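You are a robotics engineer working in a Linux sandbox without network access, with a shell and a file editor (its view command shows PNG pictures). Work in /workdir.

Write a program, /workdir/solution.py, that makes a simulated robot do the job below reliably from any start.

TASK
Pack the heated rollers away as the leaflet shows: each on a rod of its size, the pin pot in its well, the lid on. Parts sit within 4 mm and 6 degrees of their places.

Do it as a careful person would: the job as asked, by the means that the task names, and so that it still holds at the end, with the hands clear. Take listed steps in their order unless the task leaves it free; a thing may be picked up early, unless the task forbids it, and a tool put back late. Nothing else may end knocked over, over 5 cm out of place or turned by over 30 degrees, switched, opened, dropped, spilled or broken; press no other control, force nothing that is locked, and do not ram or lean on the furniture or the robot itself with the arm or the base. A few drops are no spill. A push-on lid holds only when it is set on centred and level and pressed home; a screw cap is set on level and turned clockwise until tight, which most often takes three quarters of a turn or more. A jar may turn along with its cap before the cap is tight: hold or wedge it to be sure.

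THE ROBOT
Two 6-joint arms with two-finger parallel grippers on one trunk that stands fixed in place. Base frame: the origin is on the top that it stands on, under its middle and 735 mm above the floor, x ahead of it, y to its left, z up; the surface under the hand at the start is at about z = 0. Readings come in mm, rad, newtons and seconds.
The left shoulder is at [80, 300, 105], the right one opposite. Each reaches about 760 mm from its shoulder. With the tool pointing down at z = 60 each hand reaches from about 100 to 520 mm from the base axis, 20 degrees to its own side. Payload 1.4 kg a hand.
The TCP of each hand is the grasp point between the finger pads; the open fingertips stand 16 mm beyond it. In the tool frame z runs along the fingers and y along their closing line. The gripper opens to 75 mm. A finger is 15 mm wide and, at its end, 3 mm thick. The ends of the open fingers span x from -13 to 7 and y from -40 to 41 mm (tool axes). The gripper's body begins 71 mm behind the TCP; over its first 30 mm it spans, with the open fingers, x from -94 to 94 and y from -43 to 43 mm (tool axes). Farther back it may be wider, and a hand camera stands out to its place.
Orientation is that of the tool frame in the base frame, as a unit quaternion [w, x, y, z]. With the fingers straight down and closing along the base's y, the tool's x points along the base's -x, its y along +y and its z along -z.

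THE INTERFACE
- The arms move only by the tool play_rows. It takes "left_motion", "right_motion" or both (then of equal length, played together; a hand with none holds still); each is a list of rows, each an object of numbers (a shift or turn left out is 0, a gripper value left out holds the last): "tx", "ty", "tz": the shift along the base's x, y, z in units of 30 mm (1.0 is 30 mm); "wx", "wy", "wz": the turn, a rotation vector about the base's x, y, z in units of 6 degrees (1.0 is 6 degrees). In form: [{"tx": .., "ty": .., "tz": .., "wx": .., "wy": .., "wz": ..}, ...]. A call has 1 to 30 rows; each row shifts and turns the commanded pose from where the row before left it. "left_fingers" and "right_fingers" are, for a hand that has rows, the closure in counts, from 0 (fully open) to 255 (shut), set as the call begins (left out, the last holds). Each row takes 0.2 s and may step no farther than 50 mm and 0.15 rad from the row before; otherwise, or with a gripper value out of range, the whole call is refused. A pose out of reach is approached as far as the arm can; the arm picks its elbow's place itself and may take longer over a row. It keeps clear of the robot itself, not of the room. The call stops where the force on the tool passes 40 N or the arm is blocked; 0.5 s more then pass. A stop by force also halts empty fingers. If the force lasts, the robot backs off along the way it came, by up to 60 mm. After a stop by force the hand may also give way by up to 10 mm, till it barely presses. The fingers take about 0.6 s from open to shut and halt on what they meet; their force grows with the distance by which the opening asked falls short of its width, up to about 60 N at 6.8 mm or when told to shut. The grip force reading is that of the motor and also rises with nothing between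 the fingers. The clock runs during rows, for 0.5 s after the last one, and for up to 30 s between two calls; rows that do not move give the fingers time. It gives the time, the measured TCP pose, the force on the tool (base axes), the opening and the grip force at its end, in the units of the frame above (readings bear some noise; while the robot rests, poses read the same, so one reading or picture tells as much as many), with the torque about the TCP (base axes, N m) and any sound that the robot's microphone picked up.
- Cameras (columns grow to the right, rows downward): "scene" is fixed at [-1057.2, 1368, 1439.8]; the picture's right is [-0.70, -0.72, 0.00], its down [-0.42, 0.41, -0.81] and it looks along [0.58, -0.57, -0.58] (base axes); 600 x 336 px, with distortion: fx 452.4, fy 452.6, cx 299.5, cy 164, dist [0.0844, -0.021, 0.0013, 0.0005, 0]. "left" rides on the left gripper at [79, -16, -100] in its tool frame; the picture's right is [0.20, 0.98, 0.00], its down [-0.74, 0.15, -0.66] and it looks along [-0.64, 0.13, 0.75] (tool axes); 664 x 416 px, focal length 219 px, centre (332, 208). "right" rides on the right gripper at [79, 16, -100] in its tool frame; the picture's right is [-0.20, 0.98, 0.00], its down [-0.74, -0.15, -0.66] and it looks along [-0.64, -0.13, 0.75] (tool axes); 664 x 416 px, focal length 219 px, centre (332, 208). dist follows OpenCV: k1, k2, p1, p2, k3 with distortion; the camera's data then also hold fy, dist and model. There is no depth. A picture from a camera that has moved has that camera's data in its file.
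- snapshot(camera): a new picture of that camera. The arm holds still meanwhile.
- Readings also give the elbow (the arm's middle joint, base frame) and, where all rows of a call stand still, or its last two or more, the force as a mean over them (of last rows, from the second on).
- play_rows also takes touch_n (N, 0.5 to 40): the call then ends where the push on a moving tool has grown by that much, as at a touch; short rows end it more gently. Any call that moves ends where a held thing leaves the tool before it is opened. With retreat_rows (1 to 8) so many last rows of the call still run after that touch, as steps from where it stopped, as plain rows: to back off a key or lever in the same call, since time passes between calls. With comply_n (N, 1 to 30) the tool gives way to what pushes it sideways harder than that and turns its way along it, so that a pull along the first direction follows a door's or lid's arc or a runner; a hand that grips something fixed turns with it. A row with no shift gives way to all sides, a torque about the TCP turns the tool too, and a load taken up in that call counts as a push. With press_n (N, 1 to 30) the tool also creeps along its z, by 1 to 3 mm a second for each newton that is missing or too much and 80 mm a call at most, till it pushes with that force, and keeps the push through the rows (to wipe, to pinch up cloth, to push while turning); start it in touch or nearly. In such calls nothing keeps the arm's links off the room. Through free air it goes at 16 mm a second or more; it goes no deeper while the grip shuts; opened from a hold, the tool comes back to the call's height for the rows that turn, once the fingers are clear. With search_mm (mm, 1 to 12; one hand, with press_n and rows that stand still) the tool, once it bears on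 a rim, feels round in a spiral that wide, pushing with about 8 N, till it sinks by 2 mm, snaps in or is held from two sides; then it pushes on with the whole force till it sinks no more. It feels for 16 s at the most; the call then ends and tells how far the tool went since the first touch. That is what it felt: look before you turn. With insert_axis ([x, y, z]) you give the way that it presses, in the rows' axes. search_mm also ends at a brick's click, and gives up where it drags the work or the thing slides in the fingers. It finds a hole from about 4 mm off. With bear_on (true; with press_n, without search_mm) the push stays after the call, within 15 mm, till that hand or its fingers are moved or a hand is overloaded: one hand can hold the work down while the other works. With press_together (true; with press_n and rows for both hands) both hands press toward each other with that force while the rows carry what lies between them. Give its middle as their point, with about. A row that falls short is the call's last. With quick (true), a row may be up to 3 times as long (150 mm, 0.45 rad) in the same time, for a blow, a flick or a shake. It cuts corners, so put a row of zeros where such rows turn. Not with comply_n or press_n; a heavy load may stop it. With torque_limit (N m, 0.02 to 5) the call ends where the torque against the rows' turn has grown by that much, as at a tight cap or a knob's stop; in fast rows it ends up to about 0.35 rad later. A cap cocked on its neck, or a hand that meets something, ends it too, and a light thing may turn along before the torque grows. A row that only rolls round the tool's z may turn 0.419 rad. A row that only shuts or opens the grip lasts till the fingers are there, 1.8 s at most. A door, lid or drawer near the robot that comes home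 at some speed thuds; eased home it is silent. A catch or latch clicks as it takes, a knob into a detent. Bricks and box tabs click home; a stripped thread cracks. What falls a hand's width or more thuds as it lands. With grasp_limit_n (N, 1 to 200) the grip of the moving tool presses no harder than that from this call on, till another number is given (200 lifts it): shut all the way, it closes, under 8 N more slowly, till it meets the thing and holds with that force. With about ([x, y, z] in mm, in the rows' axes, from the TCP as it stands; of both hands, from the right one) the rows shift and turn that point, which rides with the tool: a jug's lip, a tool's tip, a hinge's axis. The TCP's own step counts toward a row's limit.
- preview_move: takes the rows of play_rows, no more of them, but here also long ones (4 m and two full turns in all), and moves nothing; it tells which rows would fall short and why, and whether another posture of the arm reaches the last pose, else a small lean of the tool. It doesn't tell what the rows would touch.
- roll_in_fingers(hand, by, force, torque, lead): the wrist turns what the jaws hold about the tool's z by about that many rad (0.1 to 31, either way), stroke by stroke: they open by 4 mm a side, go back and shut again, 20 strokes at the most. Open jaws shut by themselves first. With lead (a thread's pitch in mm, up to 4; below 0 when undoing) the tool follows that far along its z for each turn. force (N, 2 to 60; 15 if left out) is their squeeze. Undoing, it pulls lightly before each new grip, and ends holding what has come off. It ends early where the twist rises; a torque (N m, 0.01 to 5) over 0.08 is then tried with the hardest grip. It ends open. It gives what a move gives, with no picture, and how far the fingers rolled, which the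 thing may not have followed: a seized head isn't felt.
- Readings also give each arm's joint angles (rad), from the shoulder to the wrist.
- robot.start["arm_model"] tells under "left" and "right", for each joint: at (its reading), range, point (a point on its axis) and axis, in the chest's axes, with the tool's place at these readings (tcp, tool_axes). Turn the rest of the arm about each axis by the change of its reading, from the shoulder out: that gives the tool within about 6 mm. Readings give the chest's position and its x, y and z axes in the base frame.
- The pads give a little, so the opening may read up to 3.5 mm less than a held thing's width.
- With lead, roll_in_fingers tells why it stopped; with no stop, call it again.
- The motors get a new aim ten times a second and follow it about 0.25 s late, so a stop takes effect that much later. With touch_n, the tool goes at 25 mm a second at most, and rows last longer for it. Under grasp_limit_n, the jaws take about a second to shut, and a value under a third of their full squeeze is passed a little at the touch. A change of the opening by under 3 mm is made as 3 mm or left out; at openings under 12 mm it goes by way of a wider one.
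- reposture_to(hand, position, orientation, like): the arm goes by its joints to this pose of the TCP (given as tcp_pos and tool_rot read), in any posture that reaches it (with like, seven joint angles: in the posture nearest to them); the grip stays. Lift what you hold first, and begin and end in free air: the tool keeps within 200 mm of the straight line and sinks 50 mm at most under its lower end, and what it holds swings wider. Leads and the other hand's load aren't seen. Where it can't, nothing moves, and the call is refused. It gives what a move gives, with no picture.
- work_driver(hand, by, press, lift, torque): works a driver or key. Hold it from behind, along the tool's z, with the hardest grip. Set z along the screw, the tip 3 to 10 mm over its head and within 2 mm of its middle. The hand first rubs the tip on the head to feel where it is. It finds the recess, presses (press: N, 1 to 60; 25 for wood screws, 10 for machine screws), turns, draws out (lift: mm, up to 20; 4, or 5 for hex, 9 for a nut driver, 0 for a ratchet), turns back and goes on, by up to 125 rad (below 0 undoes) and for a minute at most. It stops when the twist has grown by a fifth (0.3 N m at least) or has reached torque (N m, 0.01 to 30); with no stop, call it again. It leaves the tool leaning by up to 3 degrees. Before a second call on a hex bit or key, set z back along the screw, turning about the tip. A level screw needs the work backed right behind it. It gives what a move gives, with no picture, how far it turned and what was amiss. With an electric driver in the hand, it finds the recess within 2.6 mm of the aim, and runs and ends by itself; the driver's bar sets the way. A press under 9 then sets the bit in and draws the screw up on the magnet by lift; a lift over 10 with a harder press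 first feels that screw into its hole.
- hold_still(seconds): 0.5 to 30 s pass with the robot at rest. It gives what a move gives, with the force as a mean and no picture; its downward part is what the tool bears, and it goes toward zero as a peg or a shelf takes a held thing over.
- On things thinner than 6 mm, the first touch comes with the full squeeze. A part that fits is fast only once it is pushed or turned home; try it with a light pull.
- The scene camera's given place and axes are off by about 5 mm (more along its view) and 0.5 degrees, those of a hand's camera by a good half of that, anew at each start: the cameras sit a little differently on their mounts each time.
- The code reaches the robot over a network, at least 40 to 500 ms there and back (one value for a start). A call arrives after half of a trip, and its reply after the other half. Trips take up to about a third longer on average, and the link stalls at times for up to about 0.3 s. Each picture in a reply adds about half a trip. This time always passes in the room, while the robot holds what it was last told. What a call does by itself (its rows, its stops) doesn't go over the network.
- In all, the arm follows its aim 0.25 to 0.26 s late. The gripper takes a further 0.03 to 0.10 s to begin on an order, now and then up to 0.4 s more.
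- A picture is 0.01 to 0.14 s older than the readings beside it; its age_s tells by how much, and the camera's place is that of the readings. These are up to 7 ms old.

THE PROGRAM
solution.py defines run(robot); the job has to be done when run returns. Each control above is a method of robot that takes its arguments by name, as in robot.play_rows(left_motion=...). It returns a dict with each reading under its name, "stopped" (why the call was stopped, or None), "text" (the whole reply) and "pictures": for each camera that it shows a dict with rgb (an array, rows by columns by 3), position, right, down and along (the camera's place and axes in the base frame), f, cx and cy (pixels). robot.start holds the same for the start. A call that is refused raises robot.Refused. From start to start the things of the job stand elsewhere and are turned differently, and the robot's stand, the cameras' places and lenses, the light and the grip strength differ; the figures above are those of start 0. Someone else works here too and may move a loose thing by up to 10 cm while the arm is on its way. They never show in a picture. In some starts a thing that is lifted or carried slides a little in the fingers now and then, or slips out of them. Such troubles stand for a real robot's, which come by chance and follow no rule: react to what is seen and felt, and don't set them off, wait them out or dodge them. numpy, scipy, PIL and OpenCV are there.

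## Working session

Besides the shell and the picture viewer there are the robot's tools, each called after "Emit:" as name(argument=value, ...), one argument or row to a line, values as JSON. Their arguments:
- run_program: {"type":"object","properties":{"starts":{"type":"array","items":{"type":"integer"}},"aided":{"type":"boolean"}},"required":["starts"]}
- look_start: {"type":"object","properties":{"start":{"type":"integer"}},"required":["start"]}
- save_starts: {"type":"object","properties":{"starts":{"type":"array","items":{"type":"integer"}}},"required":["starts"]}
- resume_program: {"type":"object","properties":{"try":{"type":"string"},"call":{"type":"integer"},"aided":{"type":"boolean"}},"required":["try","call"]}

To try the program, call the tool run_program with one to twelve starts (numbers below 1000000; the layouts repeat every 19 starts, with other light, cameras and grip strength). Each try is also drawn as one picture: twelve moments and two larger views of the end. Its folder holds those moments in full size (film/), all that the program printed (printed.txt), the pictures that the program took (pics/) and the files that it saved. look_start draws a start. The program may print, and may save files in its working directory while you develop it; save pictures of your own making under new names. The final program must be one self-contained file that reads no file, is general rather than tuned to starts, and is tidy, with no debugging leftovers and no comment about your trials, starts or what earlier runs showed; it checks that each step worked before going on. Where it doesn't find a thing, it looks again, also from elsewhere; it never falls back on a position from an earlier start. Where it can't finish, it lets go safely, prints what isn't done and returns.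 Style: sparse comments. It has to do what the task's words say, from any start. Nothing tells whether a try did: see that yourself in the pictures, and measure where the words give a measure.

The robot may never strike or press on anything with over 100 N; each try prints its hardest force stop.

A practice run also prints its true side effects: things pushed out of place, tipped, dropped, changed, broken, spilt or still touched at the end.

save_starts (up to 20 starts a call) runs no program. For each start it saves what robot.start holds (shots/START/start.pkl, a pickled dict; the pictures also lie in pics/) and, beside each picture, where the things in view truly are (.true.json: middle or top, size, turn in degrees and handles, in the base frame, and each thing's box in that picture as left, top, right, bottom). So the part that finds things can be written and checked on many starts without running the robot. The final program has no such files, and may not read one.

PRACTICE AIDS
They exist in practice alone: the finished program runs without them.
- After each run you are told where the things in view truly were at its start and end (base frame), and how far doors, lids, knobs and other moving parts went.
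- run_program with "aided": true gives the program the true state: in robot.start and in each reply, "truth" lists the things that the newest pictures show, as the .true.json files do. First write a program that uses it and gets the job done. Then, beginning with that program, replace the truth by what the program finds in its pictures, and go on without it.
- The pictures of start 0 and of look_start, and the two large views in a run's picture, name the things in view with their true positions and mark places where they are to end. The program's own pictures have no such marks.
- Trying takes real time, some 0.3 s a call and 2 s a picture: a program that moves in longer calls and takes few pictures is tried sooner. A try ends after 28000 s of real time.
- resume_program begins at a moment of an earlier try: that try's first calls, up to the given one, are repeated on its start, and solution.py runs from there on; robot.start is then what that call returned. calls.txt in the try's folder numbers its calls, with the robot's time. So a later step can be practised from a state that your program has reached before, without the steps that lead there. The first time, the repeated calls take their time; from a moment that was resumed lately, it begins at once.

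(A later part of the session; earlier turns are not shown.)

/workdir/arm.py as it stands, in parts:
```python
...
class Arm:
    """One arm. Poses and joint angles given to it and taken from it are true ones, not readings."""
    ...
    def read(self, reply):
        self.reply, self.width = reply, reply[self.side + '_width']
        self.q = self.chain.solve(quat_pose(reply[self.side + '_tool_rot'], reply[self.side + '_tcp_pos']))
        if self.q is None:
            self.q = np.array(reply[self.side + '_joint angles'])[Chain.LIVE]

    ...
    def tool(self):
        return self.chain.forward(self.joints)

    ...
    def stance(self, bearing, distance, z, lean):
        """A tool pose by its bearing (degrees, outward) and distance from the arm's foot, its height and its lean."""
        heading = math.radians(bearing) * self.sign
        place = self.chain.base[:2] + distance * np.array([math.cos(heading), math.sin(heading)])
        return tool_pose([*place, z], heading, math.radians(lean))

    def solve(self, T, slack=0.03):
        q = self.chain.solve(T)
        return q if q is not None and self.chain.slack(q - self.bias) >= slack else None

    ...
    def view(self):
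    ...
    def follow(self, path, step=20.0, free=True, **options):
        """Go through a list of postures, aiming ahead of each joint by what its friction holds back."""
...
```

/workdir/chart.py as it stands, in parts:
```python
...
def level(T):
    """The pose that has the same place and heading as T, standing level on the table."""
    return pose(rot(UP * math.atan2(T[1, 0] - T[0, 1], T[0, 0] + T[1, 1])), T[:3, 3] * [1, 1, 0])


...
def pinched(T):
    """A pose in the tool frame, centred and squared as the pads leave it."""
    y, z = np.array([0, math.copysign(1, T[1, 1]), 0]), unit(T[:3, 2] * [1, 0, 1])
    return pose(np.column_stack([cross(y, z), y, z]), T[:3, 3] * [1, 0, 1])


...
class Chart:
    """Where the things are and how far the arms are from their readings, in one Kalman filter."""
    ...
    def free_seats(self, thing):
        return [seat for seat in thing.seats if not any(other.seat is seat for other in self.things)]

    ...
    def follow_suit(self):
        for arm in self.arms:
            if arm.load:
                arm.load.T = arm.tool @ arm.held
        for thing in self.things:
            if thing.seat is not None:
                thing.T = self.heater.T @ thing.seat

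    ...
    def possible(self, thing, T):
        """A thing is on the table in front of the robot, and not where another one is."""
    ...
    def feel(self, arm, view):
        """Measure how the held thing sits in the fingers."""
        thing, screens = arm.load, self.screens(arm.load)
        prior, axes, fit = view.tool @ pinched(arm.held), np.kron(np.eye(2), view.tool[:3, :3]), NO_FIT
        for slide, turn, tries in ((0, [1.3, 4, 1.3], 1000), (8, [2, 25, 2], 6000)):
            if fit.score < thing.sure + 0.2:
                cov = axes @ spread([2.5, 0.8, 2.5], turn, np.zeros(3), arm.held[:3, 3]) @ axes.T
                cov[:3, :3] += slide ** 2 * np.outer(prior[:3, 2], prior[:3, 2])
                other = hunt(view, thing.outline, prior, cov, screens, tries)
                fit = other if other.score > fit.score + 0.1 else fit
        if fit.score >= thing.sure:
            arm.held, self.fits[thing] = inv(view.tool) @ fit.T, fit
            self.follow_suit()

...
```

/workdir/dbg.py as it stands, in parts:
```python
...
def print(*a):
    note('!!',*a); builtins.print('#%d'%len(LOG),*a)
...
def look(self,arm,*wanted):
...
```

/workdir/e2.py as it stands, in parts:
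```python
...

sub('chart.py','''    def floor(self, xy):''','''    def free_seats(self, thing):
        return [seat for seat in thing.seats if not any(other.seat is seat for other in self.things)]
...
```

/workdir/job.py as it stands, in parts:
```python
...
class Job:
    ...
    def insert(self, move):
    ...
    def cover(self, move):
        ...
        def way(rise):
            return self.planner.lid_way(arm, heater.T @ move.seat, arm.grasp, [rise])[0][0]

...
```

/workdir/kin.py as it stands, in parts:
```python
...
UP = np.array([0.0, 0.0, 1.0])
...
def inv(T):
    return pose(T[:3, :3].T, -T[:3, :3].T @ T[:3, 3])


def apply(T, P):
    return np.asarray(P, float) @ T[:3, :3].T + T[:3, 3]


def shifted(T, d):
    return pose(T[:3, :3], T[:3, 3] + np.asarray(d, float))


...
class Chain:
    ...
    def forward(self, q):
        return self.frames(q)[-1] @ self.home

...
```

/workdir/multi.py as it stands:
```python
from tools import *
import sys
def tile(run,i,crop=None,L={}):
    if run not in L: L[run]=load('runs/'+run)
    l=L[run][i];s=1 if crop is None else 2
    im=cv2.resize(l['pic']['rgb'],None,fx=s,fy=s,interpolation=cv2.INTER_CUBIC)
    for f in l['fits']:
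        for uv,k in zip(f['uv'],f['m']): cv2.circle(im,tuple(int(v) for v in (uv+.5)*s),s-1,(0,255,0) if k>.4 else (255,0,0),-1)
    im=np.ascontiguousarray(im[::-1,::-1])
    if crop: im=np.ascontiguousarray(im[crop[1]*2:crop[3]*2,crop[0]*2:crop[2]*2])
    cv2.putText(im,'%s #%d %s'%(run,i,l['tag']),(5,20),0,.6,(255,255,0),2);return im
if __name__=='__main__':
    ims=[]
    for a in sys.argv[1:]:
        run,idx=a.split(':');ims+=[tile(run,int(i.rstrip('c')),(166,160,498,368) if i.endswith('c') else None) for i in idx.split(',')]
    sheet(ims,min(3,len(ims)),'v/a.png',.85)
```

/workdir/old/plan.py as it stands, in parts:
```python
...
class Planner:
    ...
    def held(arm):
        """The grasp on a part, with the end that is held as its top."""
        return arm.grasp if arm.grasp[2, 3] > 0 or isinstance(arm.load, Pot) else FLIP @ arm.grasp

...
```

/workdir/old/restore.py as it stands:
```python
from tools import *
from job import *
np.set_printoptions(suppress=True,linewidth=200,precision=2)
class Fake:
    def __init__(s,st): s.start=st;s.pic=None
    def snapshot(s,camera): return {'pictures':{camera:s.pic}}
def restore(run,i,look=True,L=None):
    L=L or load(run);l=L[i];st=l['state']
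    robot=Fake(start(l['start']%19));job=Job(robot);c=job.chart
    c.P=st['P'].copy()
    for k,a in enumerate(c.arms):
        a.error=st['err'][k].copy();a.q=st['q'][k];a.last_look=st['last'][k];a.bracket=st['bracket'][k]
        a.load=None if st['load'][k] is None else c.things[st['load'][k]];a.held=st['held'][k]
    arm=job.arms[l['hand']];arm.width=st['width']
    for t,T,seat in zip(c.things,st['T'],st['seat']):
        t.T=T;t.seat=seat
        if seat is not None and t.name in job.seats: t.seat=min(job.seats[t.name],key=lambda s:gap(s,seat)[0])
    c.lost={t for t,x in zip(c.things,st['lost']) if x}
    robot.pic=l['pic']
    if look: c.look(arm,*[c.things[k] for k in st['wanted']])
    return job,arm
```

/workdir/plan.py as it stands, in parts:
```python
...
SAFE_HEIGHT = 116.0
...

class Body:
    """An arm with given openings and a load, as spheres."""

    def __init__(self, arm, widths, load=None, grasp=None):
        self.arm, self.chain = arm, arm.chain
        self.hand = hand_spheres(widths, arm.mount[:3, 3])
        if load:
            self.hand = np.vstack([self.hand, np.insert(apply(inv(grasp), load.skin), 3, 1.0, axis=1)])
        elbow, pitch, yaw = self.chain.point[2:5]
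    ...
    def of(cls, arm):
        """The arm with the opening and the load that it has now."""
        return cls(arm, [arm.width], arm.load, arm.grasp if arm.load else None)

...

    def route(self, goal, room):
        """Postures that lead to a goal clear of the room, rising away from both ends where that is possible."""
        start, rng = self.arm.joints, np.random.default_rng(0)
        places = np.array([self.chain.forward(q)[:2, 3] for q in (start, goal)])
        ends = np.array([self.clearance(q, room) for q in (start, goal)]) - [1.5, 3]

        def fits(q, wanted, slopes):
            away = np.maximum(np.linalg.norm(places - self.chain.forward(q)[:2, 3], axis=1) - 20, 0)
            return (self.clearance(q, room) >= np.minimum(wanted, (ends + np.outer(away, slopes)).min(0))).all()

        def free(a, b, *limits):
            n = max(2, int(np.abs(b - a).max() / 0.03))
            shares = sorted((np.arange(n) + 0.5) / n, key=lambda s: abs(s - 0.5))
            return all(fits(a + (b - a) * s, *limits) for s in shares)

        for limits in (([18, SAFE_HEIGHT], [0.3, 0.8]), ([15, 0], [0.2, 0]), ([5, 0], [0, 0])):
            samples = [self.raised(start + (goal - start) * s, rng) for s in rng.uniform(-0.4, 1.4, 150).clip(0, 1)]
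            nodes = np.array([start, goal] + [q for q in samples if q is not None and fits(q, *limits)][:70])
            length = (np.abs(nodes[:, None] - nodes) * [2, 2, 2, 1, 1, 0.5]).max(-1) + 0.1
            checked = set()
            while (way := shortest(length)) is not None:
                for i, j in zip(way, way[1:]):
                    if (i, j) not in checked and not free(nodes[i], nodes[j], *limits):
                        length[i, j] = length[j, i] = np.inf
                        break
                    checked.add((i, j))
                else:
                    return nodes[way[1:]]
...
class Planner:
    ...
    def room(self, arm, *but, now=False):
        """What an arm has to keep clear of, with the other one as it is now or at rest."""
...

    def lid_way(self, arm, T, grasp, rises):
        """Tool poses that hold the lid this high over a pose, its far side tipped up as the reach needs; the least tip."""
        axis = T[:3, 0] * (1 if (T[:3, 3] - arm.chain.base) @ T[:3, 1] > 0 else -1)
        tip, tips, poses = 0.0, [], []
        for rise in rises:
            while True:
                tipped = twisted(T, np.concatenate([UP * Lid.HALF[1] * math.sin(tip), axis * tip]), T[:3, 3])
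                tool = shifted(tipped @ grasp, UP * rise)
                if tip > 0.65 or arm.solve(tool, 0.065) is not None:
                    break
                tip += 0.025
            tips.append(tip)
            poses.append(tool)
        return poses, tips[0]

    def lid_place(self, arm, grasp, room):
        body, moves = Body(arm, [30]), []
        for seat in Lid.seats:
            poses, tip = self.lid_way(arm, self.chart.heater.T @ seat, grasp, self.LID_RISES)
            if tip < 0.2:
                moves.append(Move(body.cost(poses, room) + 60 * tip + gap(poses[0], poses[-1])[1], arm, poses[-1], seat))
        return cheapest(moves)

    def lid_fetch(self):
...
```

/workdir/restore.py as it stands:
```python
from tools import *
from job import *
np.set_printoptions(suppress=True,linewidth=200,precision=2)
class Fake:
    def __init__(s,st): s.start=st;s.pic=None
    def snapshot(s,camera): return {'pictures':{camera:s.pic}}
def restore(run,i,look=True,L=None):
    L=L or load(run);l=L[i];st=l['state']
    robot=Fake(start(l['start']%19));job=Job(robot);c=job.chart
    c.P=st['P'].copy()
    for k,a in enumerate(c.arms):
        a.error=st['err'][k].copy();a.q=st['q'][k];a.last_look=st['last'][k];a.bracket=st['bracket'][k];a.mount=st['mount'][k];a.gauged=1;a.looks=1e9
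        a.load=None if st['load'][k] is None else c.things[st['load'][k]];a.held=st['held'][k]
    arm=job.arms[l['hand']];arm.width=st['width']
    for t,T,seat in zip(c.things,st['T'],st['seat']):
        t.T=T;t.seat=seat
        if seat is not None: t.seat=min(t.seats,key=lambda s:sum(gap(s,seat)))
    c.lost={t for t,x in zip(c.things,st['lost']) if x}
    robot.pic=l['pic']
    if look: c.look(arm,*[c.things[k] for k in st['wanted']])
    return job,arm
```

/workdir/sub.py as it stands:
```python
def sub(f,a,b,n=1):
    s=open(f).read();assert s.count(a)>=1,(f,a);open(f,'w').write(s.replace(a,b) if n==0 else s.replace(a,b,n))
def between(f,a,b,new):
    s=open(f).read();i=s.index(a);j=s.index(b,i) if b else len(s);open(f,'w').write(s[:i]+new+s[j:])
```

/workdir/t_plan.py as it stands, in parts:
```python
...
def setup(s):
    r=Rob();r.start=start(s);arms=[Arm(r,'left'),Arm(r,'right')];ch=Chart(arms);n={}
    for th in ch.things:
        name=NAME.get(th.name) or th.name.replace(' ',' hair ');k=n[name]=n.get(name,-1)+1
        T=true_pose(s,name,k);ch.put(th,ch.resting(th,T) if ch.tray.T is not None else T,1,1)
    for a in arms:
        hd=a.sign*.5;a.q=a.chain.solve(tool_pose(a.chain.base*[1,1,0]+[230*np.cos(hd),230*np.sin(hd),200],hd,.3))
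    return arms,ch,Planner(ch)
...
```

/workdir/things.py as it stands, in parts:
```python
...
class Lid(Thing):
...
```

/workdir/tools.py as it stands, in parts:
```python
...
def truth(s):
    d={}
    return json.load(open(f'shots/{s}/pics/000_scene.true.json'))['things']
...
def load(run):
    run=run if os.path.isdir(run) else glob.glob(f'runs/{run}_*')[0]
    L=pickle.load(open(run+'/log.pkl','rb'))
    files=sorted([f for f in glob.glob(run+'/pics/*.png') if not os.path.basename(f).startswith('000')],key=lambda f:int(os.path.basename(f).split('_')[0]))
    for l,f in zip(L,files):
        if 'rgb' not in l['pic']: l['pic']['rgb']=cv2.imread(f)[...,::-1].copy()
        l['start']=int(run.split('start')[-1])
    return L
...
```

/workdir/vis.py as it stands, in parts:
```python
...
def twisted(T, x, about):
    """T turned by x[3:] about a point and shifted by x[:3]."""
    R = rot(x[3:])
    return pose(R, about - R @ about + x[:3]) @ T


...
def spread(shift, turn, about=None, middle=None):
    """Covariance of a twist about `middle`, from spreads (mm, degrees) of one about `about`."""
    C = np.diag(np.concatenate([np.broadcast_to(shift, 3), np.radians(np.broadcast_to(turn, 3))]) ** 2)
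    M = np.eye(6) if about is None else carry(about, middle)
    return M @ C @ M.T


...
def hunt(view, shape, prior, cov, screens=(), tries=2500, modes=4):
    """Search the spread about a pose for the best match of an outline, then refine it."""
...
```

```bash
cd /workdir; for s in 0 1 9; do echo == $s; grep -n -A9 'DROP' runs/020_start$s/log.txt | cut -c1-220; done; python - <<'E'
from tools import *
for s,i in ((0,93),(1,80),(9,82),(6,88),(2,89)):
    L=pickle.load(open(f'runs/020_start{s}/log.pkl','rb'))
    for l in L[i:i+3]:
        print(s,[t for t in l['truth'] if t['name']=='roller heater lid'][:1])
E
python multi.py 020_start0:92,93,94 020_start1:79,80,82 020_start9:81,84,88
```

```text
== 0
341:!! DROP ['lid', 'cover travel', 0, 0.6] lid [406.2 304.3 344.3]
342-    l travel<cover 5 err [ 0.7 -0.6 -1.5] dq -7 7 -6 8 -15 -4 F [-0.7 -0.2 -2.6] w 29.8 0.0 t 605.7 heard: thud
343-    l travel<cover 5 err [ 2.2 -0.6 -0.5] dq -6 12 -12 6 -13 -2 F [-0.1  0.7 -0.6] w 0.0 43.9 t 607.8
344-    l pause<expect 5 err [ 2.2 -0.6 -0.5] dq -6 12 -12 6 -13 -2 F [0.3 0.2 0. ] w 0.0 44.3 t 609.4
345-!! Setback: the lid has slipped out of the fingers.
346-    l travel<look_from 15 err [-2.9  1.3  2.3] dq -4 -13 7 3 -11 -20 F [-0.1  0.   1.6] w 0.0 43.9 t 613.1
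347-#92 attempt l  LOST lid
348-    l travel<look_from 13 err [ 0.7  1.9 -0.6] dq 0 1 2 -6 9 -6 F [ 0.7  0.9 -0.6] w 0.0 44.2 t 617.3
349-#93 attempt l  LOST lid
350-    l travel<look_from 15 err [-0.8 -1.7 -0.6] dq 12 -1 4 -2 5 10 F [ 1.4 -0.4  1.1] w 0.0 44.0 t 621.4
== 1
278:!! DROP ['lid', 'cover travel', 0, 0.8] lid [357.4 170.5 178.2]
279-    l travel<cover 5 err [-1.8  0.8  0.5] dq -5 -5 1 4 -12 -14 F [1.  0.2 1.6] w 29.8 0.1 t 514.9
280-    l travel<cover 5 err [-0.3  1.3  1.1] dq -9 -2 -3 3 -13 -14 F [-1.8  1.4 -2. ] w 0.0 16.1 t 517.2
281-    l pause<expect 5 err [-0.2  1.2  1.2] dq -8 -1 -5 3 -13 -13 F [-1.   1.  -2.8] w 0.0 15.4 t 518.9
282-!! Setback: the lid has slipped out of the fingers.
283-    l travel<look_from 8 err [0.5 1.6 1.1] dq -6 -9 8 -9 -3 4 F [-2.8  0.4 -2.8] w 0.0 15.8 t 521.3
284-#79 attempt l  LOST lid
285-    l travel<look_from 10 err [ 1.  -0.9 -0.2] dq -1 5 -3 -1 -6 -5 F [ 1.8 -0.9  0.6] w 0.0 15.5 t 525.0
286-#80 attempt l  
287-    l grip<pick 3 err [ 0.9 -1.5 -0.3] dq 0 3 -1 -3 -9 -9 F [-1.   0.7  0.1] w 44.5 0.0 t 528.2
== 9
279:!! DROP ['lid', 'cover travel', 0, 0.9] lid [272.1  20.1 158.1]
280-    l travel<cover 5 err [-1.8  2.8  0.5] dq -4 -8 5 7 -9 0 F [-0.5 -0.4 -2.4] w 29.9 0.1 t 443.3
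281-    l travel<cover 5 err [-1.6  2.8  0.5] dq -5 -8 4 7 -9 0 F [-0.1  0.8 -0.5] w 0.0 16.0 t 445.7
282-    l pause<expect 5 err [-1.6  2.7  0.5] dq -5 -10 8 3 -10 -1 F [-0.3  0.1  0. ] w 0.0 15.9 t 447.4
283-!! Setback: the lid has slipped out of the fingers.
284-    l travel<look_from 10 err [-0.4  1.9  1.9] dq -3 5 -16 20 0 8 F [-1.6  2.3 -0.7] w 0.0 15.8 t 450.1
285-#81 attempt l  LOST lid
286-    l travel<rest 27 err [1.8 0.  1.8] dq -3 4 -9 0 -13 -12 F [2.1 1.4 1. ] w 0.0 16.2 t 457.6
287-    r travel<look_from 26 err [-0.7 -0.6  0.3] dq -3 1 -4 7 -11 -10 F [-1.6 -2.9 -2.2] w 51.1 0.1 t 463.5
288-#82 attempt r  LOST lid
0 [{'name': 'roller heater lid', 'centre': [350.0, 309.0, 101.0], 'size': [238.0, 136.0, 106.0], 'yaw': -44.0, 'tilt': 29, 'foot_top_z': [0.0, 201.0]}]
0 [{'name': 'roller heater lid', 'centre': [350.0, 309.0, 101.0], 'size': [238.0, 136.0, 106.0], 'yaw': -44.0, 'tilt': 29, 'foot_top_z': [0.0, 201.0]}]
0 [{'name': 'roller heater lid', 'centre': [350.0, 309.0, 101.0], 'size': [238.0, 136.0, 106.0], 'yaw': -44.0, 'tilt': 29, 'foot_top_z': [0.0, 201.0]}]
1 [{'name': 'roller heater lid', 'centre': [395.0, 453.0, 53.0], 'size': [238.0, 136.0, 106.0], 'yaw': -22.0, 'tilt': 180, 'foot_top_z': [0.0, 106.0]}]
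1 [{'name': 'roller heater lid', 'centre': [395.0, 453.0, 53.0], 'size': [238.0, 136.0, 106.0], 'yaw': -22.0, 'tilt': 180, 'foot_top_z': [0.0, 106.0]}]
1 [{'name': 'roller heater lid', 'centre': [395.0, 453.0, 53.0], 'size': [238.0, 136.0, 106.0], 'yaw': -22.0, 'tilt': 180, 'foot_top_z': [0.0, 106.0]}]
9 [{'name': 'roller heater lid', 'centre': [295.0, 250.0, 52.0], 'size': [238.0, 136.0, 106.0], 'yaw': -11.0, 'tilt': 158, 'foot_top_z': [-22.0, 127.0]}]
9 [{'name': 'roller heater lid', 'centre': [295.0, 250.0, 52.0], 'size': [238.0, 136.0, 106.0], 'yaw': -11.0, 'tilt': 158, 'foot_top_z': [-22.0, 127.0]}]
9 [{'name': 'roller heater lid', 'centre': [295.0, 250.0, 52.0], 'size': [238.0, 136.0, 106.0], 'yaw': -11.0, 'tilt': 158, 'foot_top_z': [-22.0, 127.0]}]
6 [{'name': 'roller heater lid', 'centre': [323.0, 361.0, 53.0], 'size': [238.0, 136.0, 106.0], 'yaw': 135.0, 'tilt': 0, 'foot_top_z': [0.0, 106.0]}]
6 [{'name': 'roller heater lid', 'centre': [323.0, 361.0, 53.0], 'size': [238.0, 136.0, 106.0], 'yaw': 135.0, 'tilt': 0, 'foot_top_z': [0.0, 106.0]}]
6 [{'name': 'roller heater lid', 'centre': [323.0, 361.0, 53.0], 'size': [238.0, 136.0, 106.0], 'yaw': 135.0, 'tilt': 0, 'foot_top_z': [0.0, 106.0]}]
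2 [{'name': 'roller heater lid', 'centre': [350.0, 156.0, 89.0], 'size': [238.0, 136.0, 106.0], 'yaw': -8.0, 'tilt': 0, 'foot_top_z': [36.0, 142.0]}]
2 [{'name': 'roller heater lid', 'centre': [350.0, 156.0, 89.0], 'size': [238.0, 136.0, 106.0], 'yaw': -8.0, 'tilt': 0, 'foot_top_z': [36.0, 142.0]}]
```

View /workdir/v/a.png

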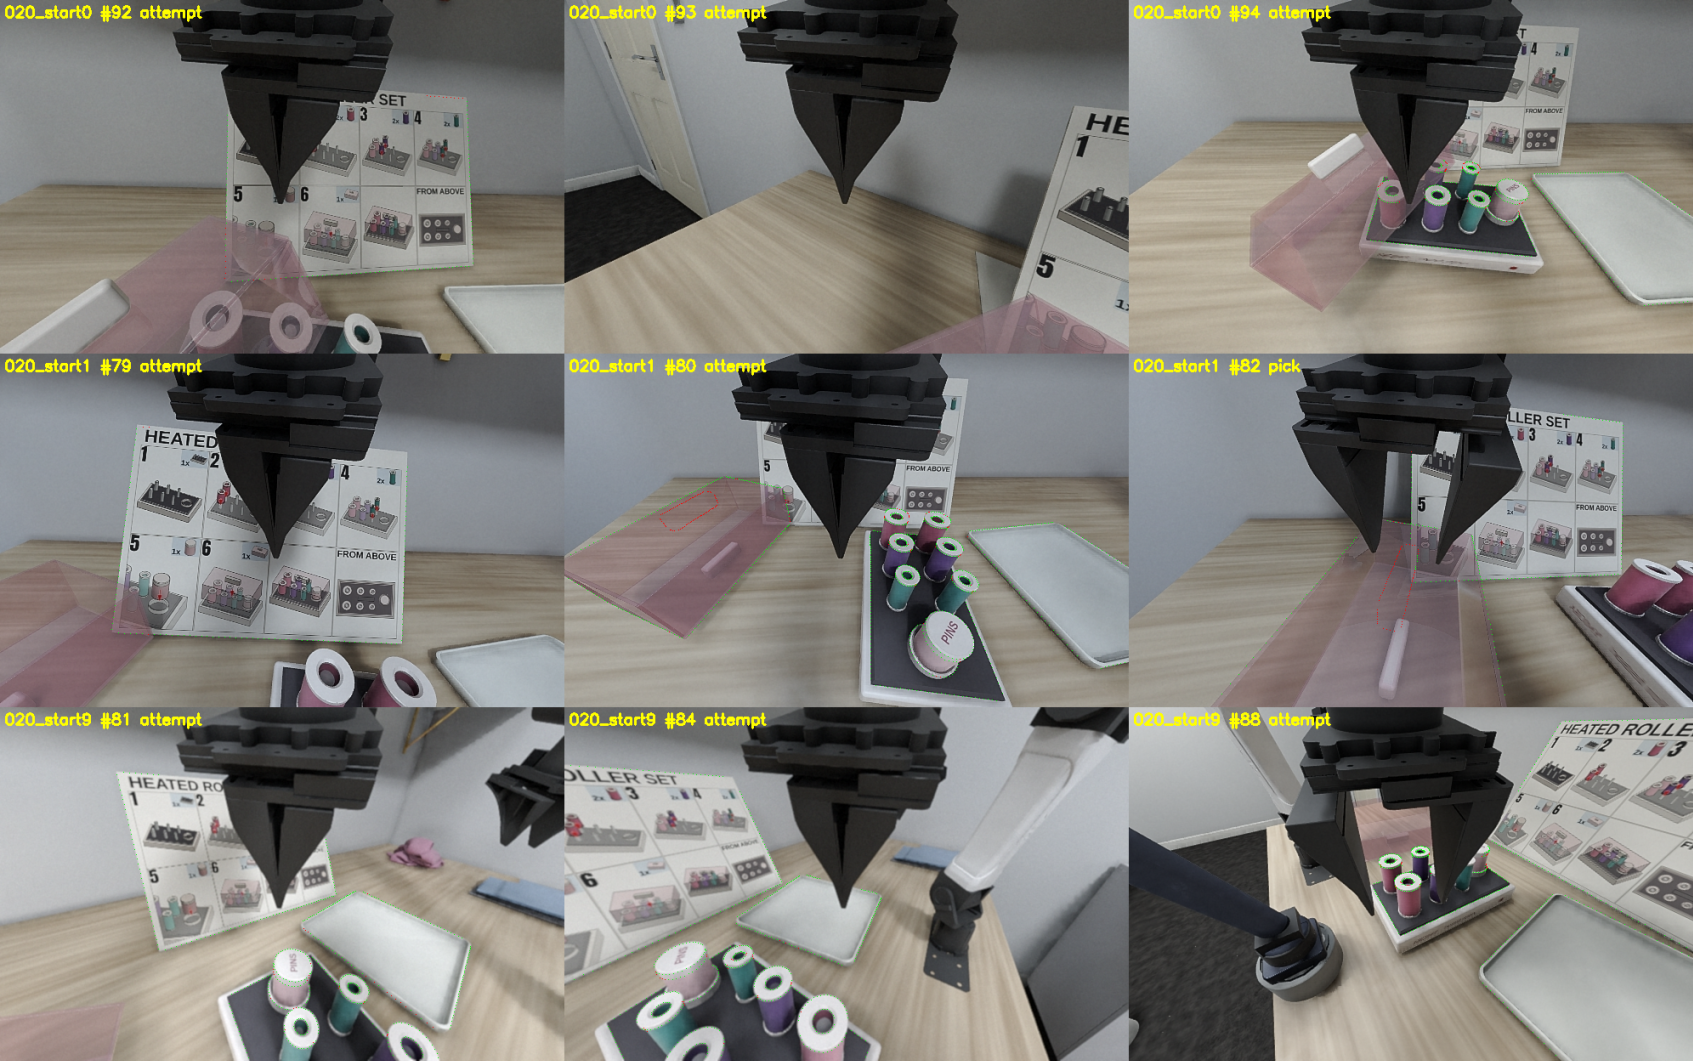

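```bash
cd /workdir && cat t_plan.py | head -60; grep -l 'left the tool' runs/*/log.txt | wc -l; for f in $(grep -l 'left the tool' runs/*/log.txt); do echo $f; grep -B7 'left the tool' $f | grep -E 'grip<pick|left the tool|withdraw<pick' | sed -E 's/err.* w / w /' | cut -c1-110; done
```

```text
from tools import *
from plan import *
import time,sys
np.set_printoptions(suppress=True,linewidth=220,precision=2)
class Rob: pass
NAME={'heater':'roller heater','tray':'roller tray','leaflet':'roller leaflet','lid':'roller heater lid','pin pot':'hair pin pot'}
def setup(s):
    r=Rob();r.start=start(s);arms=[Arm(r,'left'),Arm(r,'right')];ch=Chart(arms);n={}
    for th in ch.things:
        name=NAME.get(th.name) or th.name.replace(' ',' hair ');k=n[name]=n.get(name,-1)+1
        T=true_pose(s,name,k);ch.put(th,ch.resting(th,T) if ch.tray.T is not None else T,1,1)
    for a in arms:
        hd=a.sign*.5;a.q=a.chain.solve(tool_pose(a.chain.base*[1,1,0]+[230*np.cos(hd),230*np.sin(hd),200],hd,.3))
    return arms,ch,Planner(ch)
def desc(m):
    if m.arm is None: return 'NONE'
    z=m.T[:3,2];x=m.T[:3,0];lean=np.degrees(np.arctan2(-x[2],-z[2]))
    return '%s%.0f/%.1f'%(m.arm.side[0],lean,m.cost)
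if __name__=='__main__':
  for s in map(int,sys.argv[1:]):
    arms,ch,pl=setup(s);t=time.time();out=[]
    for name,seats in [(k+' roller',[pose(None,[x,y,75.3]) for y in(31,-31)]) for k,(x,r) in Heater.RODS.items()]+[('pin pot',[pose(None,[81,0,70.6])])]:
        for part in sorted([p for p in ch.parts if p.name==name],key=lambda p:-abs(p.T[2,2])):
            o=name[:3]+':'
            for hop in range(3):
                m=pl.fetch(part);o+=desc(m)
                if m.arm is None: break
                a=m.arm;a.load=part;a.held=inv(m.T)@part.T
                d=pl.deliver(a);a.load=None;T=d.T@a.held
                if d.seat is not None:
                    part.seat=d.seat;seats=[x for x in seats if x is not d.seat];ch.follow_suit();break
                part.T=T;o+='>(%d,%d)'%tuple(T[:2,3])
            out.append(o)
    print(s,' '.join(out),'lid',desc(pl.lid_fetch()),'%.0fs'%(time.time()-t))
6
runs/015_start10/log.txt
    l grip<pick 8  w 15.9 35.3 t 425.9
    l withdraw<pick 5  w 0.0 32.1 t 427.6 stopped in row 5 (left hand): the held thing left the tool; the comm
runs/016_start36/log.txt
    l grip<pick 8  w 15.6 46.3 t 413.6
    l withdraw<pick 5  w 15.6 47.2 t 415.3
    l travel<cover 22  w 0.0 43.2 t 417.6 stopped in row 3 (left hand): the held thing left the tool; the comm
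runs/017_start41/log.txt
    l grip<pick 8  w 15.9 42.4 t 553.7
    l withdraw<pick 5  w 0.0 0.0 t 555.3 stopped in row 5 (left hand): the held thing left the tool; the comma
    l grip<pick 8  w 15.9 44.3 t 581.2
    l withdraw<pick 5  w 0.0 38.9 t 582.9 stopped in row 5 (left hand): the held thing left the tool; the comm
runs/018_start23/log.txt
    l grip<pick 8  w 15.6 44.6 t 456.0
    l withdraw<pick 5  w 15.6 43.9 t 457.6
    l travel<cover 37  w 0.0 45.0 t 460.9 heard: thud stopped in row 10 (left hand): the held thing left the t
runs/018_start24/log.txt
    l grip<pick 8  w 15.7 47.2 t 554.3
    l withdraw<pick 5  w 15.7 47.2 t 556.1
    l travel<cover 23  w 0.0 0.1 t 558.8 stopped in row 5 (left hand): the held thing left the tool; the comma
runs/020_start6/log.txt
    l grip<pick 8  w 15.7 44.1 t 555.8
    l withdraw<pick 5  w 15.7 44.9 t 557.7
    l travel<cover 13  w 0.0 0.0 t 560.9 stopped in row 5 (left hand): the held thing left the tool; the comma
```

```bash
cd /workdir && python - <<'E'
from tools import *
for s in range(19):
    t={x['name']:x for x in truth(s)}
    f=lambda n:'%4d %4d %4d'%(*t[n]['centre'][:2],t[n]['yaw']) if n in t else '   -    -    -'
    print('%2d'%s,'|'.join(f(n) for n in('roller heater','roller heater lid','roller tray','roller leaflet')))
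E
grep -B12 -A3 'does not reach' runs/020_start0/log.txt | cut -c1-230
```

```text
 0  342  173  -99| 365  472  -45| 328 -165  -91| 582   61  -88
 1  306  139  171| 257  466   57| 337 -165  -85| 577  198  -93
 2  350  156  173| 333  452   27| 338 -110  -90| 608  263  -93
 3  276  131   58| 276  436   63| 288 -160  -90| 560  214  -85
 4  296   73  176| 251  468 -154| 338 -160  -90| 622   88  -89
 5  362  173   58| 218  462   -5| 339 -163  -90| 622  152  -89
 6  351   80  140| 290  380  139| 339 -258  -91| 617  118  -89
 7  351   30  -95| 237  330 -103| 338 -260  -90| 622   64  -88
 8  322    8 -177| 295  359  -64| 338 -260  -90| 627   -4  -89
 9  252    5   -4| 361  382   74| 337 -250  -84| 607  -95  -94
10  284  171 -175| 256  418   49| 283 -161  -88| 545  169  -95
11  243   25   29| 313  348  178| 338 -260  -90| 605   -8  -85
12  357   75  156| 364  414  151| 338 -210  -90| 620   69  -92
13  365  -18   18| 271  287 -124| 337 -315  -91| 623  -30  -90
14  296   66  -18| 251  367 -112| 336 -259  -86| 603    3  -86
15  319  130 -107| 331  444  -46| 338 -160  -90| 611  218  -93
16  359  236  151| 216  554  139| 327  -65  -91| 628  184  -91
17  249   24  -65| 258  359  118| 338 -260  -90| 615   46  -92
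18  364  101  104| 325  404  121| 335 -207  -90| 595   40  -93
#47 pick r  sma 0.67/50 [ 404.8 -172.6   74.6] tru[ 401. -169.   75.] inhand [ 9.4 -0.5 16. ] [-30.3   0.3] 
    r travel<insert 24 err [ 0.5 -2.4 -0.2] dq -2 -2 1 7 7 8 F [-2.6 -4.3 -2.4] w 24.5 22.9 t 351.0
#48 insert r  hea 0.86/210 [344.  172.9  -0.1] tru[342. 173.  48.] sma 0.63/48 [303.5 150.3 148.3] tru[300. 151. 147.] inhand [ 9.7 -0.4 15.1] [-29.1   0.3] 
    r centre<insert 3 err [ 3.  -0.8 -2.5] dq -5 24 -37 25 6 9 F [3.6 5.1 1.8] w 24.5 23.0 t 352.9
#49 centre r  hea 0.87/193 [344.4 172.7  -0. ] tru[342. 173.  48.] sma 0.62/47 [312.9 151.3 129.8] tru[309. 153. 128.] inhand [10.  -0.2 14.6] [-28.8   0.3] 
      away [ 3.1  0.8 54.4] tilt 0.1
    r centre<insert 2 err [2.3 4.6 0.9] dq 2 1 2 -23 2 -9 F [-0.1  0.  -2.2] w 24.5 23.1 t 354.5
#50 centre r  hea 0.86/196 [343.7 173.    0. ] tru[342. 173.  48.] sma 0.61/46 [311.6 152.3 132.7] tru[309. 153. 131.] inhand [10.  -0.3 14.5] [-28.7   0.4] 
      away [ 2.7  1.5 57.3] tilt 0.9
    r centre<insert 2 err [4.1 2.1 5.1] dq 0 5 -26 1 12 -10 F [-2.2 -4.4 -1.9] w 24.5 22.6 t 356.2
#51 centre r  hea 0.87/203 [343.7 173.4   0. ] tru[342. 173.  48.] sma 0.73/54 [306.9 148.5 140.6] tru[307. 154. 136.] inhand [12.8  0.5  8.6] [-24.1   1. ] 
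      away [-0.8 -0.4 65.4] tilt 5.2
!! Setback: the right arm does not reach that far.
    r withdraw 2 err [4.1 1.1 3.5] dq -4 -11 12 -22 4 -11 F [-1.4 -2.9 -2. ] w 24.5 22.0 t 357.8
    r travel<set_down 15 err [-0.3 -2.2  2.1] dq -2 -12 11 -1 -6 -8 F [0.7 0.1 0.6] w 24.5 22.3 t 363.0
#52 set_down r  sma 0.65/46 [188.5 121.9  77.9] tru[189. 130.  69.] inhand [14.   0.3  6.6] [-22.8   1.2] 
```

```bash
cd /workdir && python multi.py 020_start0:47c,50c,51c 020_start0:52c,53c 018_start19:49c
```

```text
(no output)
```

View /workdir/v/a.png

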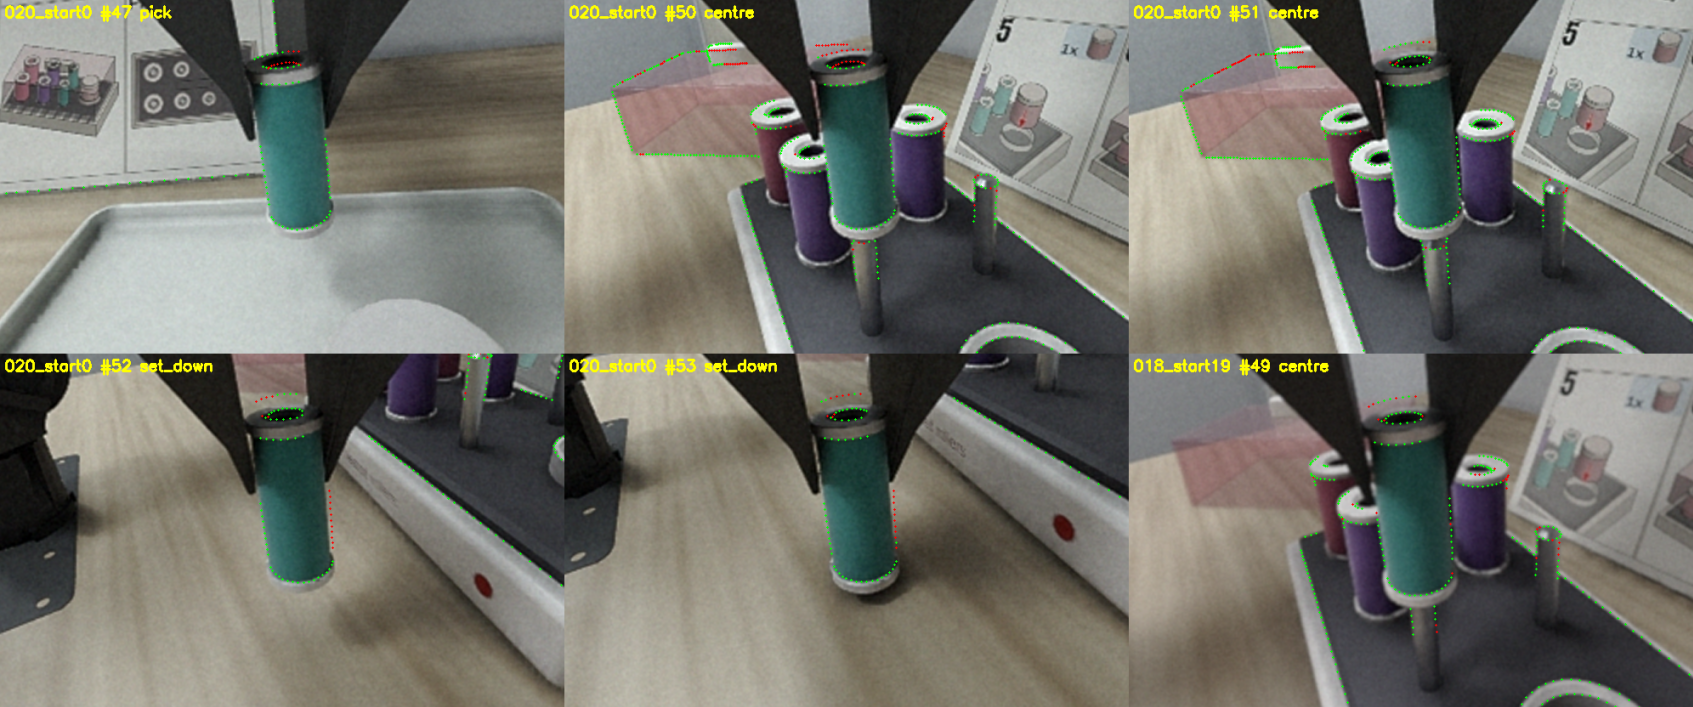

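```bash
cd /workdir && cat > t_feel.py <<'E'
from restore import *
import sys,glob
rows=[]
def feel(self,arm,view):
    thing,screens=arm.load,self.screens(arm.load)
    prior,axes=view.tool@pinched(arm.held),np.kron(np.eye(2),view.tool[:3,:3]);out=[]
    for slide,turn,tries in((0,[1.3,4,1.3],1000),(8,[2,25,2],6000)):
        cov=axes@spread([2.5,0.8,2.5],turn,np.zeros(3),arm.held[:3,3])@axes.T
        cov[:3,:3]+=slide**2*np.outer(prior[:3,2],prior[:3,2])
        f=hunt(view,thing.outline,prior,cov,screens,tries)
        out+=[f.score]+([np.linalg.norm(f.T[:3,3]-prior[:3,3]),np.degrees(np.arccos(min(1,abs(f.T[:3,2]@prior[:3,2]))))] if f.T is not None else [99,99])
        if f.score>thing.sure+.2: out+=[0,0,0];break
    self.res=out[:6];raise StopIteration
Chart.feel=feel
for run in [r for a in sys.argv[1:] for r in sorted(glob.glob('runs/'+a+'*'))]:
    L=load(run)
    for i,l in enumerate(L):
        k=l['state']['load'][l['hand']=='right']
        if k is None: continue
        job,arm=restore(run,i,False,L)
        try: job.chart.look(arm)
        except StopIteration: pass
        rows.append((run[5:],i,l['tag'],arm.load.name,*job.chart.res))
pickle.dump(rows,open('v/feel_%s.pkl'%sys.argv[1],'wb'))
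E
(timeout 560 python t_feel.py 018 017 & timeout 560 python t_feel.py 020 016; wait); python - <<'E'
import pickle,numpy as np,glob
R=[r for f in glob.glob('v/feel_*.pkl') for r in pickle.load(open(f,'rb'))]
print(len(R))
for n in sorted(set(r[3] for r in R)):
    a=np.array([r[4:] for r in R if r[3]==n]);print(n,len(a),'score',np.percentile(a[:,0],[0,5,50]).round(2),'shift',np.percentile(a[:,1],[50,95,100]).round(1),'turn',np.percentile(a[:,2],[50,95,100]).round(1))
for r in R:
    if r[7]>r[4]+0.06 or (r[5]>4.5 and r[2]!='pick'): print(r[:4],np.round(r[4:],2))
E
```

```text
1213
large roller 291 score [0.68 0.72 0.82] shift [0.4 2.2 5.1] turn [0.3 1.4 3.4]
lid 146 score [0.46 0.63 0.72] shift [0.4 2.2 6.4] turn [0.2 0.6 1. ]
medium roller 266 score [0.54 0.62 0.82] shift [0.3 1.7 4.8] turn [0.3 0.8 3.2]
pin pot 192 score [0.29 0.54 0.63] shift [ 0.5  2.6 10.7] turn [ 0.5  2.1 11.9]
small roller 318 score [0.49 0.61 0.73] shift [0.4 2.7 4.4] turn [0.3 1.4 4.4]
('020_start0', 51, 'centre', 'small roller') [0.61 0.82 0.77 0.73 6.55 4.72]
('016_start28', 86, 'insert', 'pin pot') [ 0.6   4.68 11.92  0.    0.    0.  ]
('016_start37', 73, 'pick', 'pin pot') [ 0.29 10.7   3.19  0.52 20.27 18.71]
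('016_start37', 74, 'set_down', 'pin pot') [ 0.55  5.63 11.39  0.55  5.82 11.49]
('018_start20', 89, 'look', 'lid') [0.71 5.24 1.04 0.   0.   0.  ]
('017_start28', 84, 'look', 'lid') [0.67 6.36 0.51 0.   0.   0.  ]
```

```bash
cd /workdir && cp plan.py old/plan_020.py && cp job.py old/job_020.py && cp chart.py old/chart_020.py && cp things.py old/things_020.py && cat > e_.py <<'E'
from sub import *
sub('chart.py',"fit = other if other.score > fit.score + 0.1 else fit","fit = other if other.score > fit.score + 0.15 else fit")
s=open('plan.py').read()
i=s.index('    def lid_way(');j=s.index('    def lid_place(')
s=s[:i]+s[j:]
s=s.replace('self.lid_way(','lid_way(')
s=s.replace('''class Body:''','''def lid_way(arm, T, grasp, rises):
    """Tool poses that hold the lid this high over a pose, its far side tipped up as the reach needs; the least tip."""
    axis = T[:3, 0] * (1 if (T[:3, 3] - arm.chain.base) @ T[:3, 1] > 0 else -1)
    tip, tips, poses = 0.0, [], []
    for rise in rises:
        while True:
            tipped = twisted(T, np.concatenate([UP * Lid.HALF[1] * math.sin(tip), axis * tip]), T[:3, 3])
            tool = shifted(tipped @ grasp, UP * rise)
            if tip > 0.65 or arm.solve(tool, 0.065) is not None:
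                break
            tip += 0.025
        tips.append(tip)
        poses.append(tool)
    return poses, tips[0]


class Body:''')
s=s.replace('''    def route(self, goal, room):
        """Postures that lead to a goal clear of the room, rising away from both ends where that is possible."""
''','''    def lowered(self, q, rng):
        """A random posture near the given one that holds the lid just over the table or the rollers, or None."""
        T = twisted(level(self.chain.forward(q) @ self.arm.held), rng.normal(0, [30, 30, 0, 0, 0, 0.2]), self.chain.forward(q)[:3, 3])
        return self.arm.solve(lid_way(self.arm, T, self.arm.grasp, [rng.choice([32, 128])])[0][0], 0.06)

    def route(self, goal, room):
        """Postures that lead to a goal clear of the room: well above it if possible, but low with the lid."""
''')
i=s.index('        for limits in (([18');j=s.index('            checked = set()')
s=s[:i]+'''        ways = [(self.raised, [18, SAFE_HEIGHT], [0.3, 0.8]), (self.raised, [15, 0], [0.2, 0]), (self.raised, [5, 0], [0, 0])]
        if isinstance(self.arm.load, Lid):
            ways.insert(0, (self.lowered, [18, 0], [0.15, 0]))
        for vary, *limits in ways:
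            samples = [vary(start + (goal - start) * s, rng) for s in rng.uniform(-0.4, 1.4, 150).clip(0, 1)]
            nodes = np.array([start, goal] + [q for q in samples if q is not None and fits(q, *limits)][:70])
            length = (np.abs(nodes[:, None] - nodes) * [2, 2, 2, 1, 1, 0.5]).max(-1) + 0.1
            if isinstance(self.arm.load, Lid):
                height = np.array([(self.chain.forward(q) @ self.arm.held)[2, 3] for q in nodes])
                length *= (height[:, None] + height) ** 2
'''+s[j:]
open('plan.py','w').write(s)
sub('job.py','self.planner.lid_way(','lid_way(')
E
python e_.py; cat > t_low.py <<'E'
from t_plan import *
def ready(s,move=None):
    arms,ch,pl=setup(s)
    for p in ch.parts: p.seat=ch.free_seats(p)[0]
    ch.follow_suit()
    if move: move(ch)
    for a in arms: a.q=a.chain.solve(a.stance(*Arm.REST))
    return arms,ch,pl
def carry_lid(arms,ch,pl):
    m=pl.lid_fetch()
    if m.arm is None: return 'NO FETCH'
    a=m.arm;a.load=ch.lid;a.held=inv(m.T)@ch.lid.T;a.width=16
    a.q=next(q for r in range(40,-1,-5) if (q:=a.solve(shifted(m.T,UP*r))) is not None);ch.follow_suit()
    d=pl.lid_place(a,a.grasp,pl.room(a));t=time.time()
    if d.arm is None: return 'NO PLACE'
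    try: path=Body.of(a).route(a.solve(d.T,0),pl.room(a,now=True))
    except Setback: return 'NO ROUTE'
    t=time.time()-t;rows=[]
    a.play=lambda aims,**k: rows.extend(aims)
    a.follow(path);out=[]
    for T in rows:
        L=T@a.held;P=apply(inv(ch.heater.T),apply(L,Lid.skin));over=((np.abs(P[:,:2])<[115,64]).all(1)).any()
        out.append('%d/%d%s'%(L[2,3],np.degrees(np.arccos(L[2,2])),'*' if over else ''))
    return '%s n%d %.1fs '%(a.side[0],len(rows),t)+' '.join(out[::2])
if __name__=='__main__':
    for s in range(19): print(s,carry_lid(*ready(s)))
E
python t_low.py; mkdir -p v/o && cp old/plan_020.py v/o/plan.py && cp t_low.py t_plan.py v/o/ && python -c "
import sys;sys.path.insert(0,'v/o');import t_low
for s in range(19): print(s,t_low.carry_lid(*t_low.ready(s)))"
```

```text
0 l n30 1.3s 29/4* 30/2 45/3 70/8 96/14* 121/19* 147/24* 155/25* 152/22* 150/20* 148/18* 150/18* 150/18* 139/16* 125/13*
1 l n30 4.3s 23/17 25/10 32/0 32/0 31/0 51/1 71/1 90/1* 109/1* 127/0* 127/0* 127/0* 127/0* 127/0* 112/0
2 l n23 4.6s 23/17 26/9 40/0 58/0 76/0 94/0 111/0 127/0* 127/0* 127/0* 120/0* 112/0
3 l n53 3.8s 30/8* 33/4* 37/0 31/0 66/6 101/12 137/19 150/20 148/19 146/17 145/16 143/15 142/14 142/13 141/13 141/13* 141/13* 142/13* 142/14* 143/15* 145/16* 146/17* 148/18* 150/20* 153/21* 143/19* 131/16*
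4 l n35 6.4s 35/21 34/12 32/0 33/0 33/0 33/0 33/0 33/0 32/0 47/0 80/0 112/0 128/0* 129/1* 129/1* 128/0* 120/0* 112/0*
5 l n25 2.5s 15/12* 24/7 35/0 31/0 50/1 68/3 86/5 105/7* 123/9* 142/12* 137/12* 131/12* 127/13*
6 l n27 4.6s 33/17 34/9 35/0 40/1 59/2 76/3 94/2 111/2 127/0* 128/0* 128/0* 127/0* 120/0* 112/0
7 l n44 3.5s 30/13 31/11 35/0 49/4 83/13 122/21 162/30 165/27 166/24 168/22 168/19 168/17 168/15* 166/13* 164/11* 162/10* 158/9* 154/9* 148/9* 142/10* 134/11* 126/12*
8 l n29 1.4s 32/12 33/7 31/0 45/2 57/3 69/3 80/3 91/3 102/4 112/5 122/8* 133/11* 145/15* 131/12* 124/11*
9 l n32 2.5s 17/18 19/14 32/0 31/0 31/0 31/0 47/1 73/2 99/4* 125/6* 135/6* 134/5* 133/4* 132/4* 125/4* 117/4*
10 l n27 2.0s 33/17* 34/9 35/0 47/0 75/0 102/0 129/0* 128/0* 128/0* 128/0* 128/0* 124/0* 116/0* 112/0*
11 l n23 2.2s 26/4 36/0 31/0 53/3 74/6 95/9* 117/12* 139/16* 144/16* 138/15* 132/14* 129/14*
12 l n28 5.1s 26/21 27/12 31/0 31/1 32/0 56/0 80/0 104/0 127/0* 127/0* 127/1* 127/0* 127/0* 112/0*
13 l n24 0.6s 23/17 29/10 38/0 35/0 44/1 69/3 94/5 117/7* 139/10* 135/10* 131/11* 125/12*
14 l n35 2.5s 33/18 33/14 40/0 38/1 37/1 35/1 33/0 44/0 69/0 94/0 117/0 130/2* 132/3* 132/4* 133/4* 133/5* 117/0* 110/0*
15 l n28 2.2s 23/17* 25/10 46/1 73/2 98/4 123/5 136/6* 138/8* 140/10* 142/12* 144/14* 147/16* 134/11* 122/9*
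16 l n41 3.4s 34/19* 34/18* 34/11* 34/0 45/1 69/3 92/5 113/8* 133/10* 140/10* 137/8* 134/5* 131/3* 128/0* 128/0* 128/0* 128/0* 128/0* 128/0* 118/0* 110/0
17 l n33 4.7s 33/18 33/14 37/0 31/0 32/1 32/0 43/1 65/1 88/2 109/2 130/2* 131/2* 130/1* 129/1* 128/0* 117/0* 112/0*
18 l n29 1.9s 32/13 33/11 37/0 32/0 60/4 88/7 115/9* 143/11* 142/11* 143/11* 143/11* 143/11* 142/12* 132/10* 121/8*
0 l n27 0.3s 32/3* 43/2 72/6 103/12 136/18* 169/23* 193/28* 214/31* 234/35* 222/33* 192/27* 164/21* 138/16* 126/13*
1 l n32 0.3s 26/17 36/9 66/3 91/7 118/10 145/14 172/17 200/22 224/27* 248/31* 274/36* 227/27* 193/20* 162/13* 134/6* 109/0*
2 l n33 0.4s 26/16 36/8 67/6 95/11 124/16 156/21 189/26 223/32 258/37* 294/42* 285/40* 246/32* 210/25* 177/17* 148/10* 122/3* 111/0
3 l n43 0.3s 31/8* 41/3* 67/4 94/9 122/14 151/18 181/23 211/29 242/34 274/39* 305/44* 336/50* 316/47* 300/44* 285/42* 270/40* 255/37* 240/35* 207/29* 174/23* 142/17* 127/14*
4 l n40 0.4s 37/21 43/11 71/4 102/8 134/12 168/17 202/21 236/26 271/31 305/35 339/40 337/39 307/34 277/29* 248/23* 218/18* 190/13* 162/8* 135/4* 109/0*
5 l n25 0.2s 17/12* 32/6 67/3 94/7 122/12 151/18 182/24 172/21* 164/18* 155/16* 145/14* 133/13* 126/12*
6 l n32 0.5s 35/16 40/9 62/3 85/7 110/10 135/14 162/18 190/21 219/25 249/29* 280/33* 237/25* 202/18* 169/12* 138/5* 109/1*
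7 l n39 0.2s 31/13 34/10 50/2 70/6 91/9 113/13 136/17 160/21 186/26 180/21 178/19 176/17* 173/15* 169/14* 163/13* 157/12* 149/11* 140/11* 130/10* 124/10*
8 l n29 0.3s 34/12 42/6 69/4 97/8 127/12 157/17 189/21 197/21 189/18 180/15* 170/13* 159/12* 146/11* 132/10* 124/10*
9 l n40 0.4s 18/18 25/14 56/2 87/7 120/12 154/17 189/22 225/27 262/32 298/37 334/42 370/47* 331/41* 298/35* 265/30* 232/24* 201/19* 170/13* 141/8* 114/3*
10 l n29 0.3s 34/16* 41/8 67/6 94/12 125/18 157/24* 192/30* 228/36* 266/42* 256/39* 216/30* 180/21* 149/12* 122/4* 111/0*
11 l n30 0.2s 25/6 53/1 79/5 105/9 132/14 161/18 190/23* 217/29* 243/35* 272/41* 259/39* 222/32* 188/26* 155/19* 125/13*
12 l n36 0.3s 29/21 37/11 64/4 88/8 115/12 142/16 172/21 202/25 235/30 268/34 303/39 294/37* 258/30* 224/24* 193/17* 163/11* 136/5* 111/0
13 l n28 0.2s 25/16 36/8 70/8 103/15 141/23 159/25 161/23 162/21 161/20* 158/18* 153/16* 146/15* 137/14* 126/12*
14 l n28 0.4s 33/18 36/14 53/2 79/6 108/11 137/16 169/21* 201/26* 208/25* 191/20* 173/15* 153/9* 133/4* 111/0*
15 l n36 0.3s 26/17* 38/9 72/5 106/11 141/16 177/22 215/28* 253/33* 291/39* 329/45* 366/50* 324/44* 288/38* 252/32* 217/26* 183/20* 151/14* 120/9*
16 l n41 0.7s 34/19* 36/18* 41/11* 60/2 80/4 99/6 119/8 140/10 160/12* 181/14* 190/16* 197/16* 203/17* 211/18* 218/19* 226/21* 235/22* 194/15* 160/9* 126/3* 110/0*
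17 l n32 0.4s 33/18 36/14 52/2 75/6 100/10 126/14 154/19 184/23 214/27* 220/25* 230/23* 237/23* 205/17* 173/11* 141/5* 110/0
18 l n32 0.3s 34/12 41/7 63/5 87/9 113/13* 140/18* 168/22* 197/26* 228/31* 259/35* 291/39* 244/31* 209/24* 177/18* 147/12* 119/8*
```

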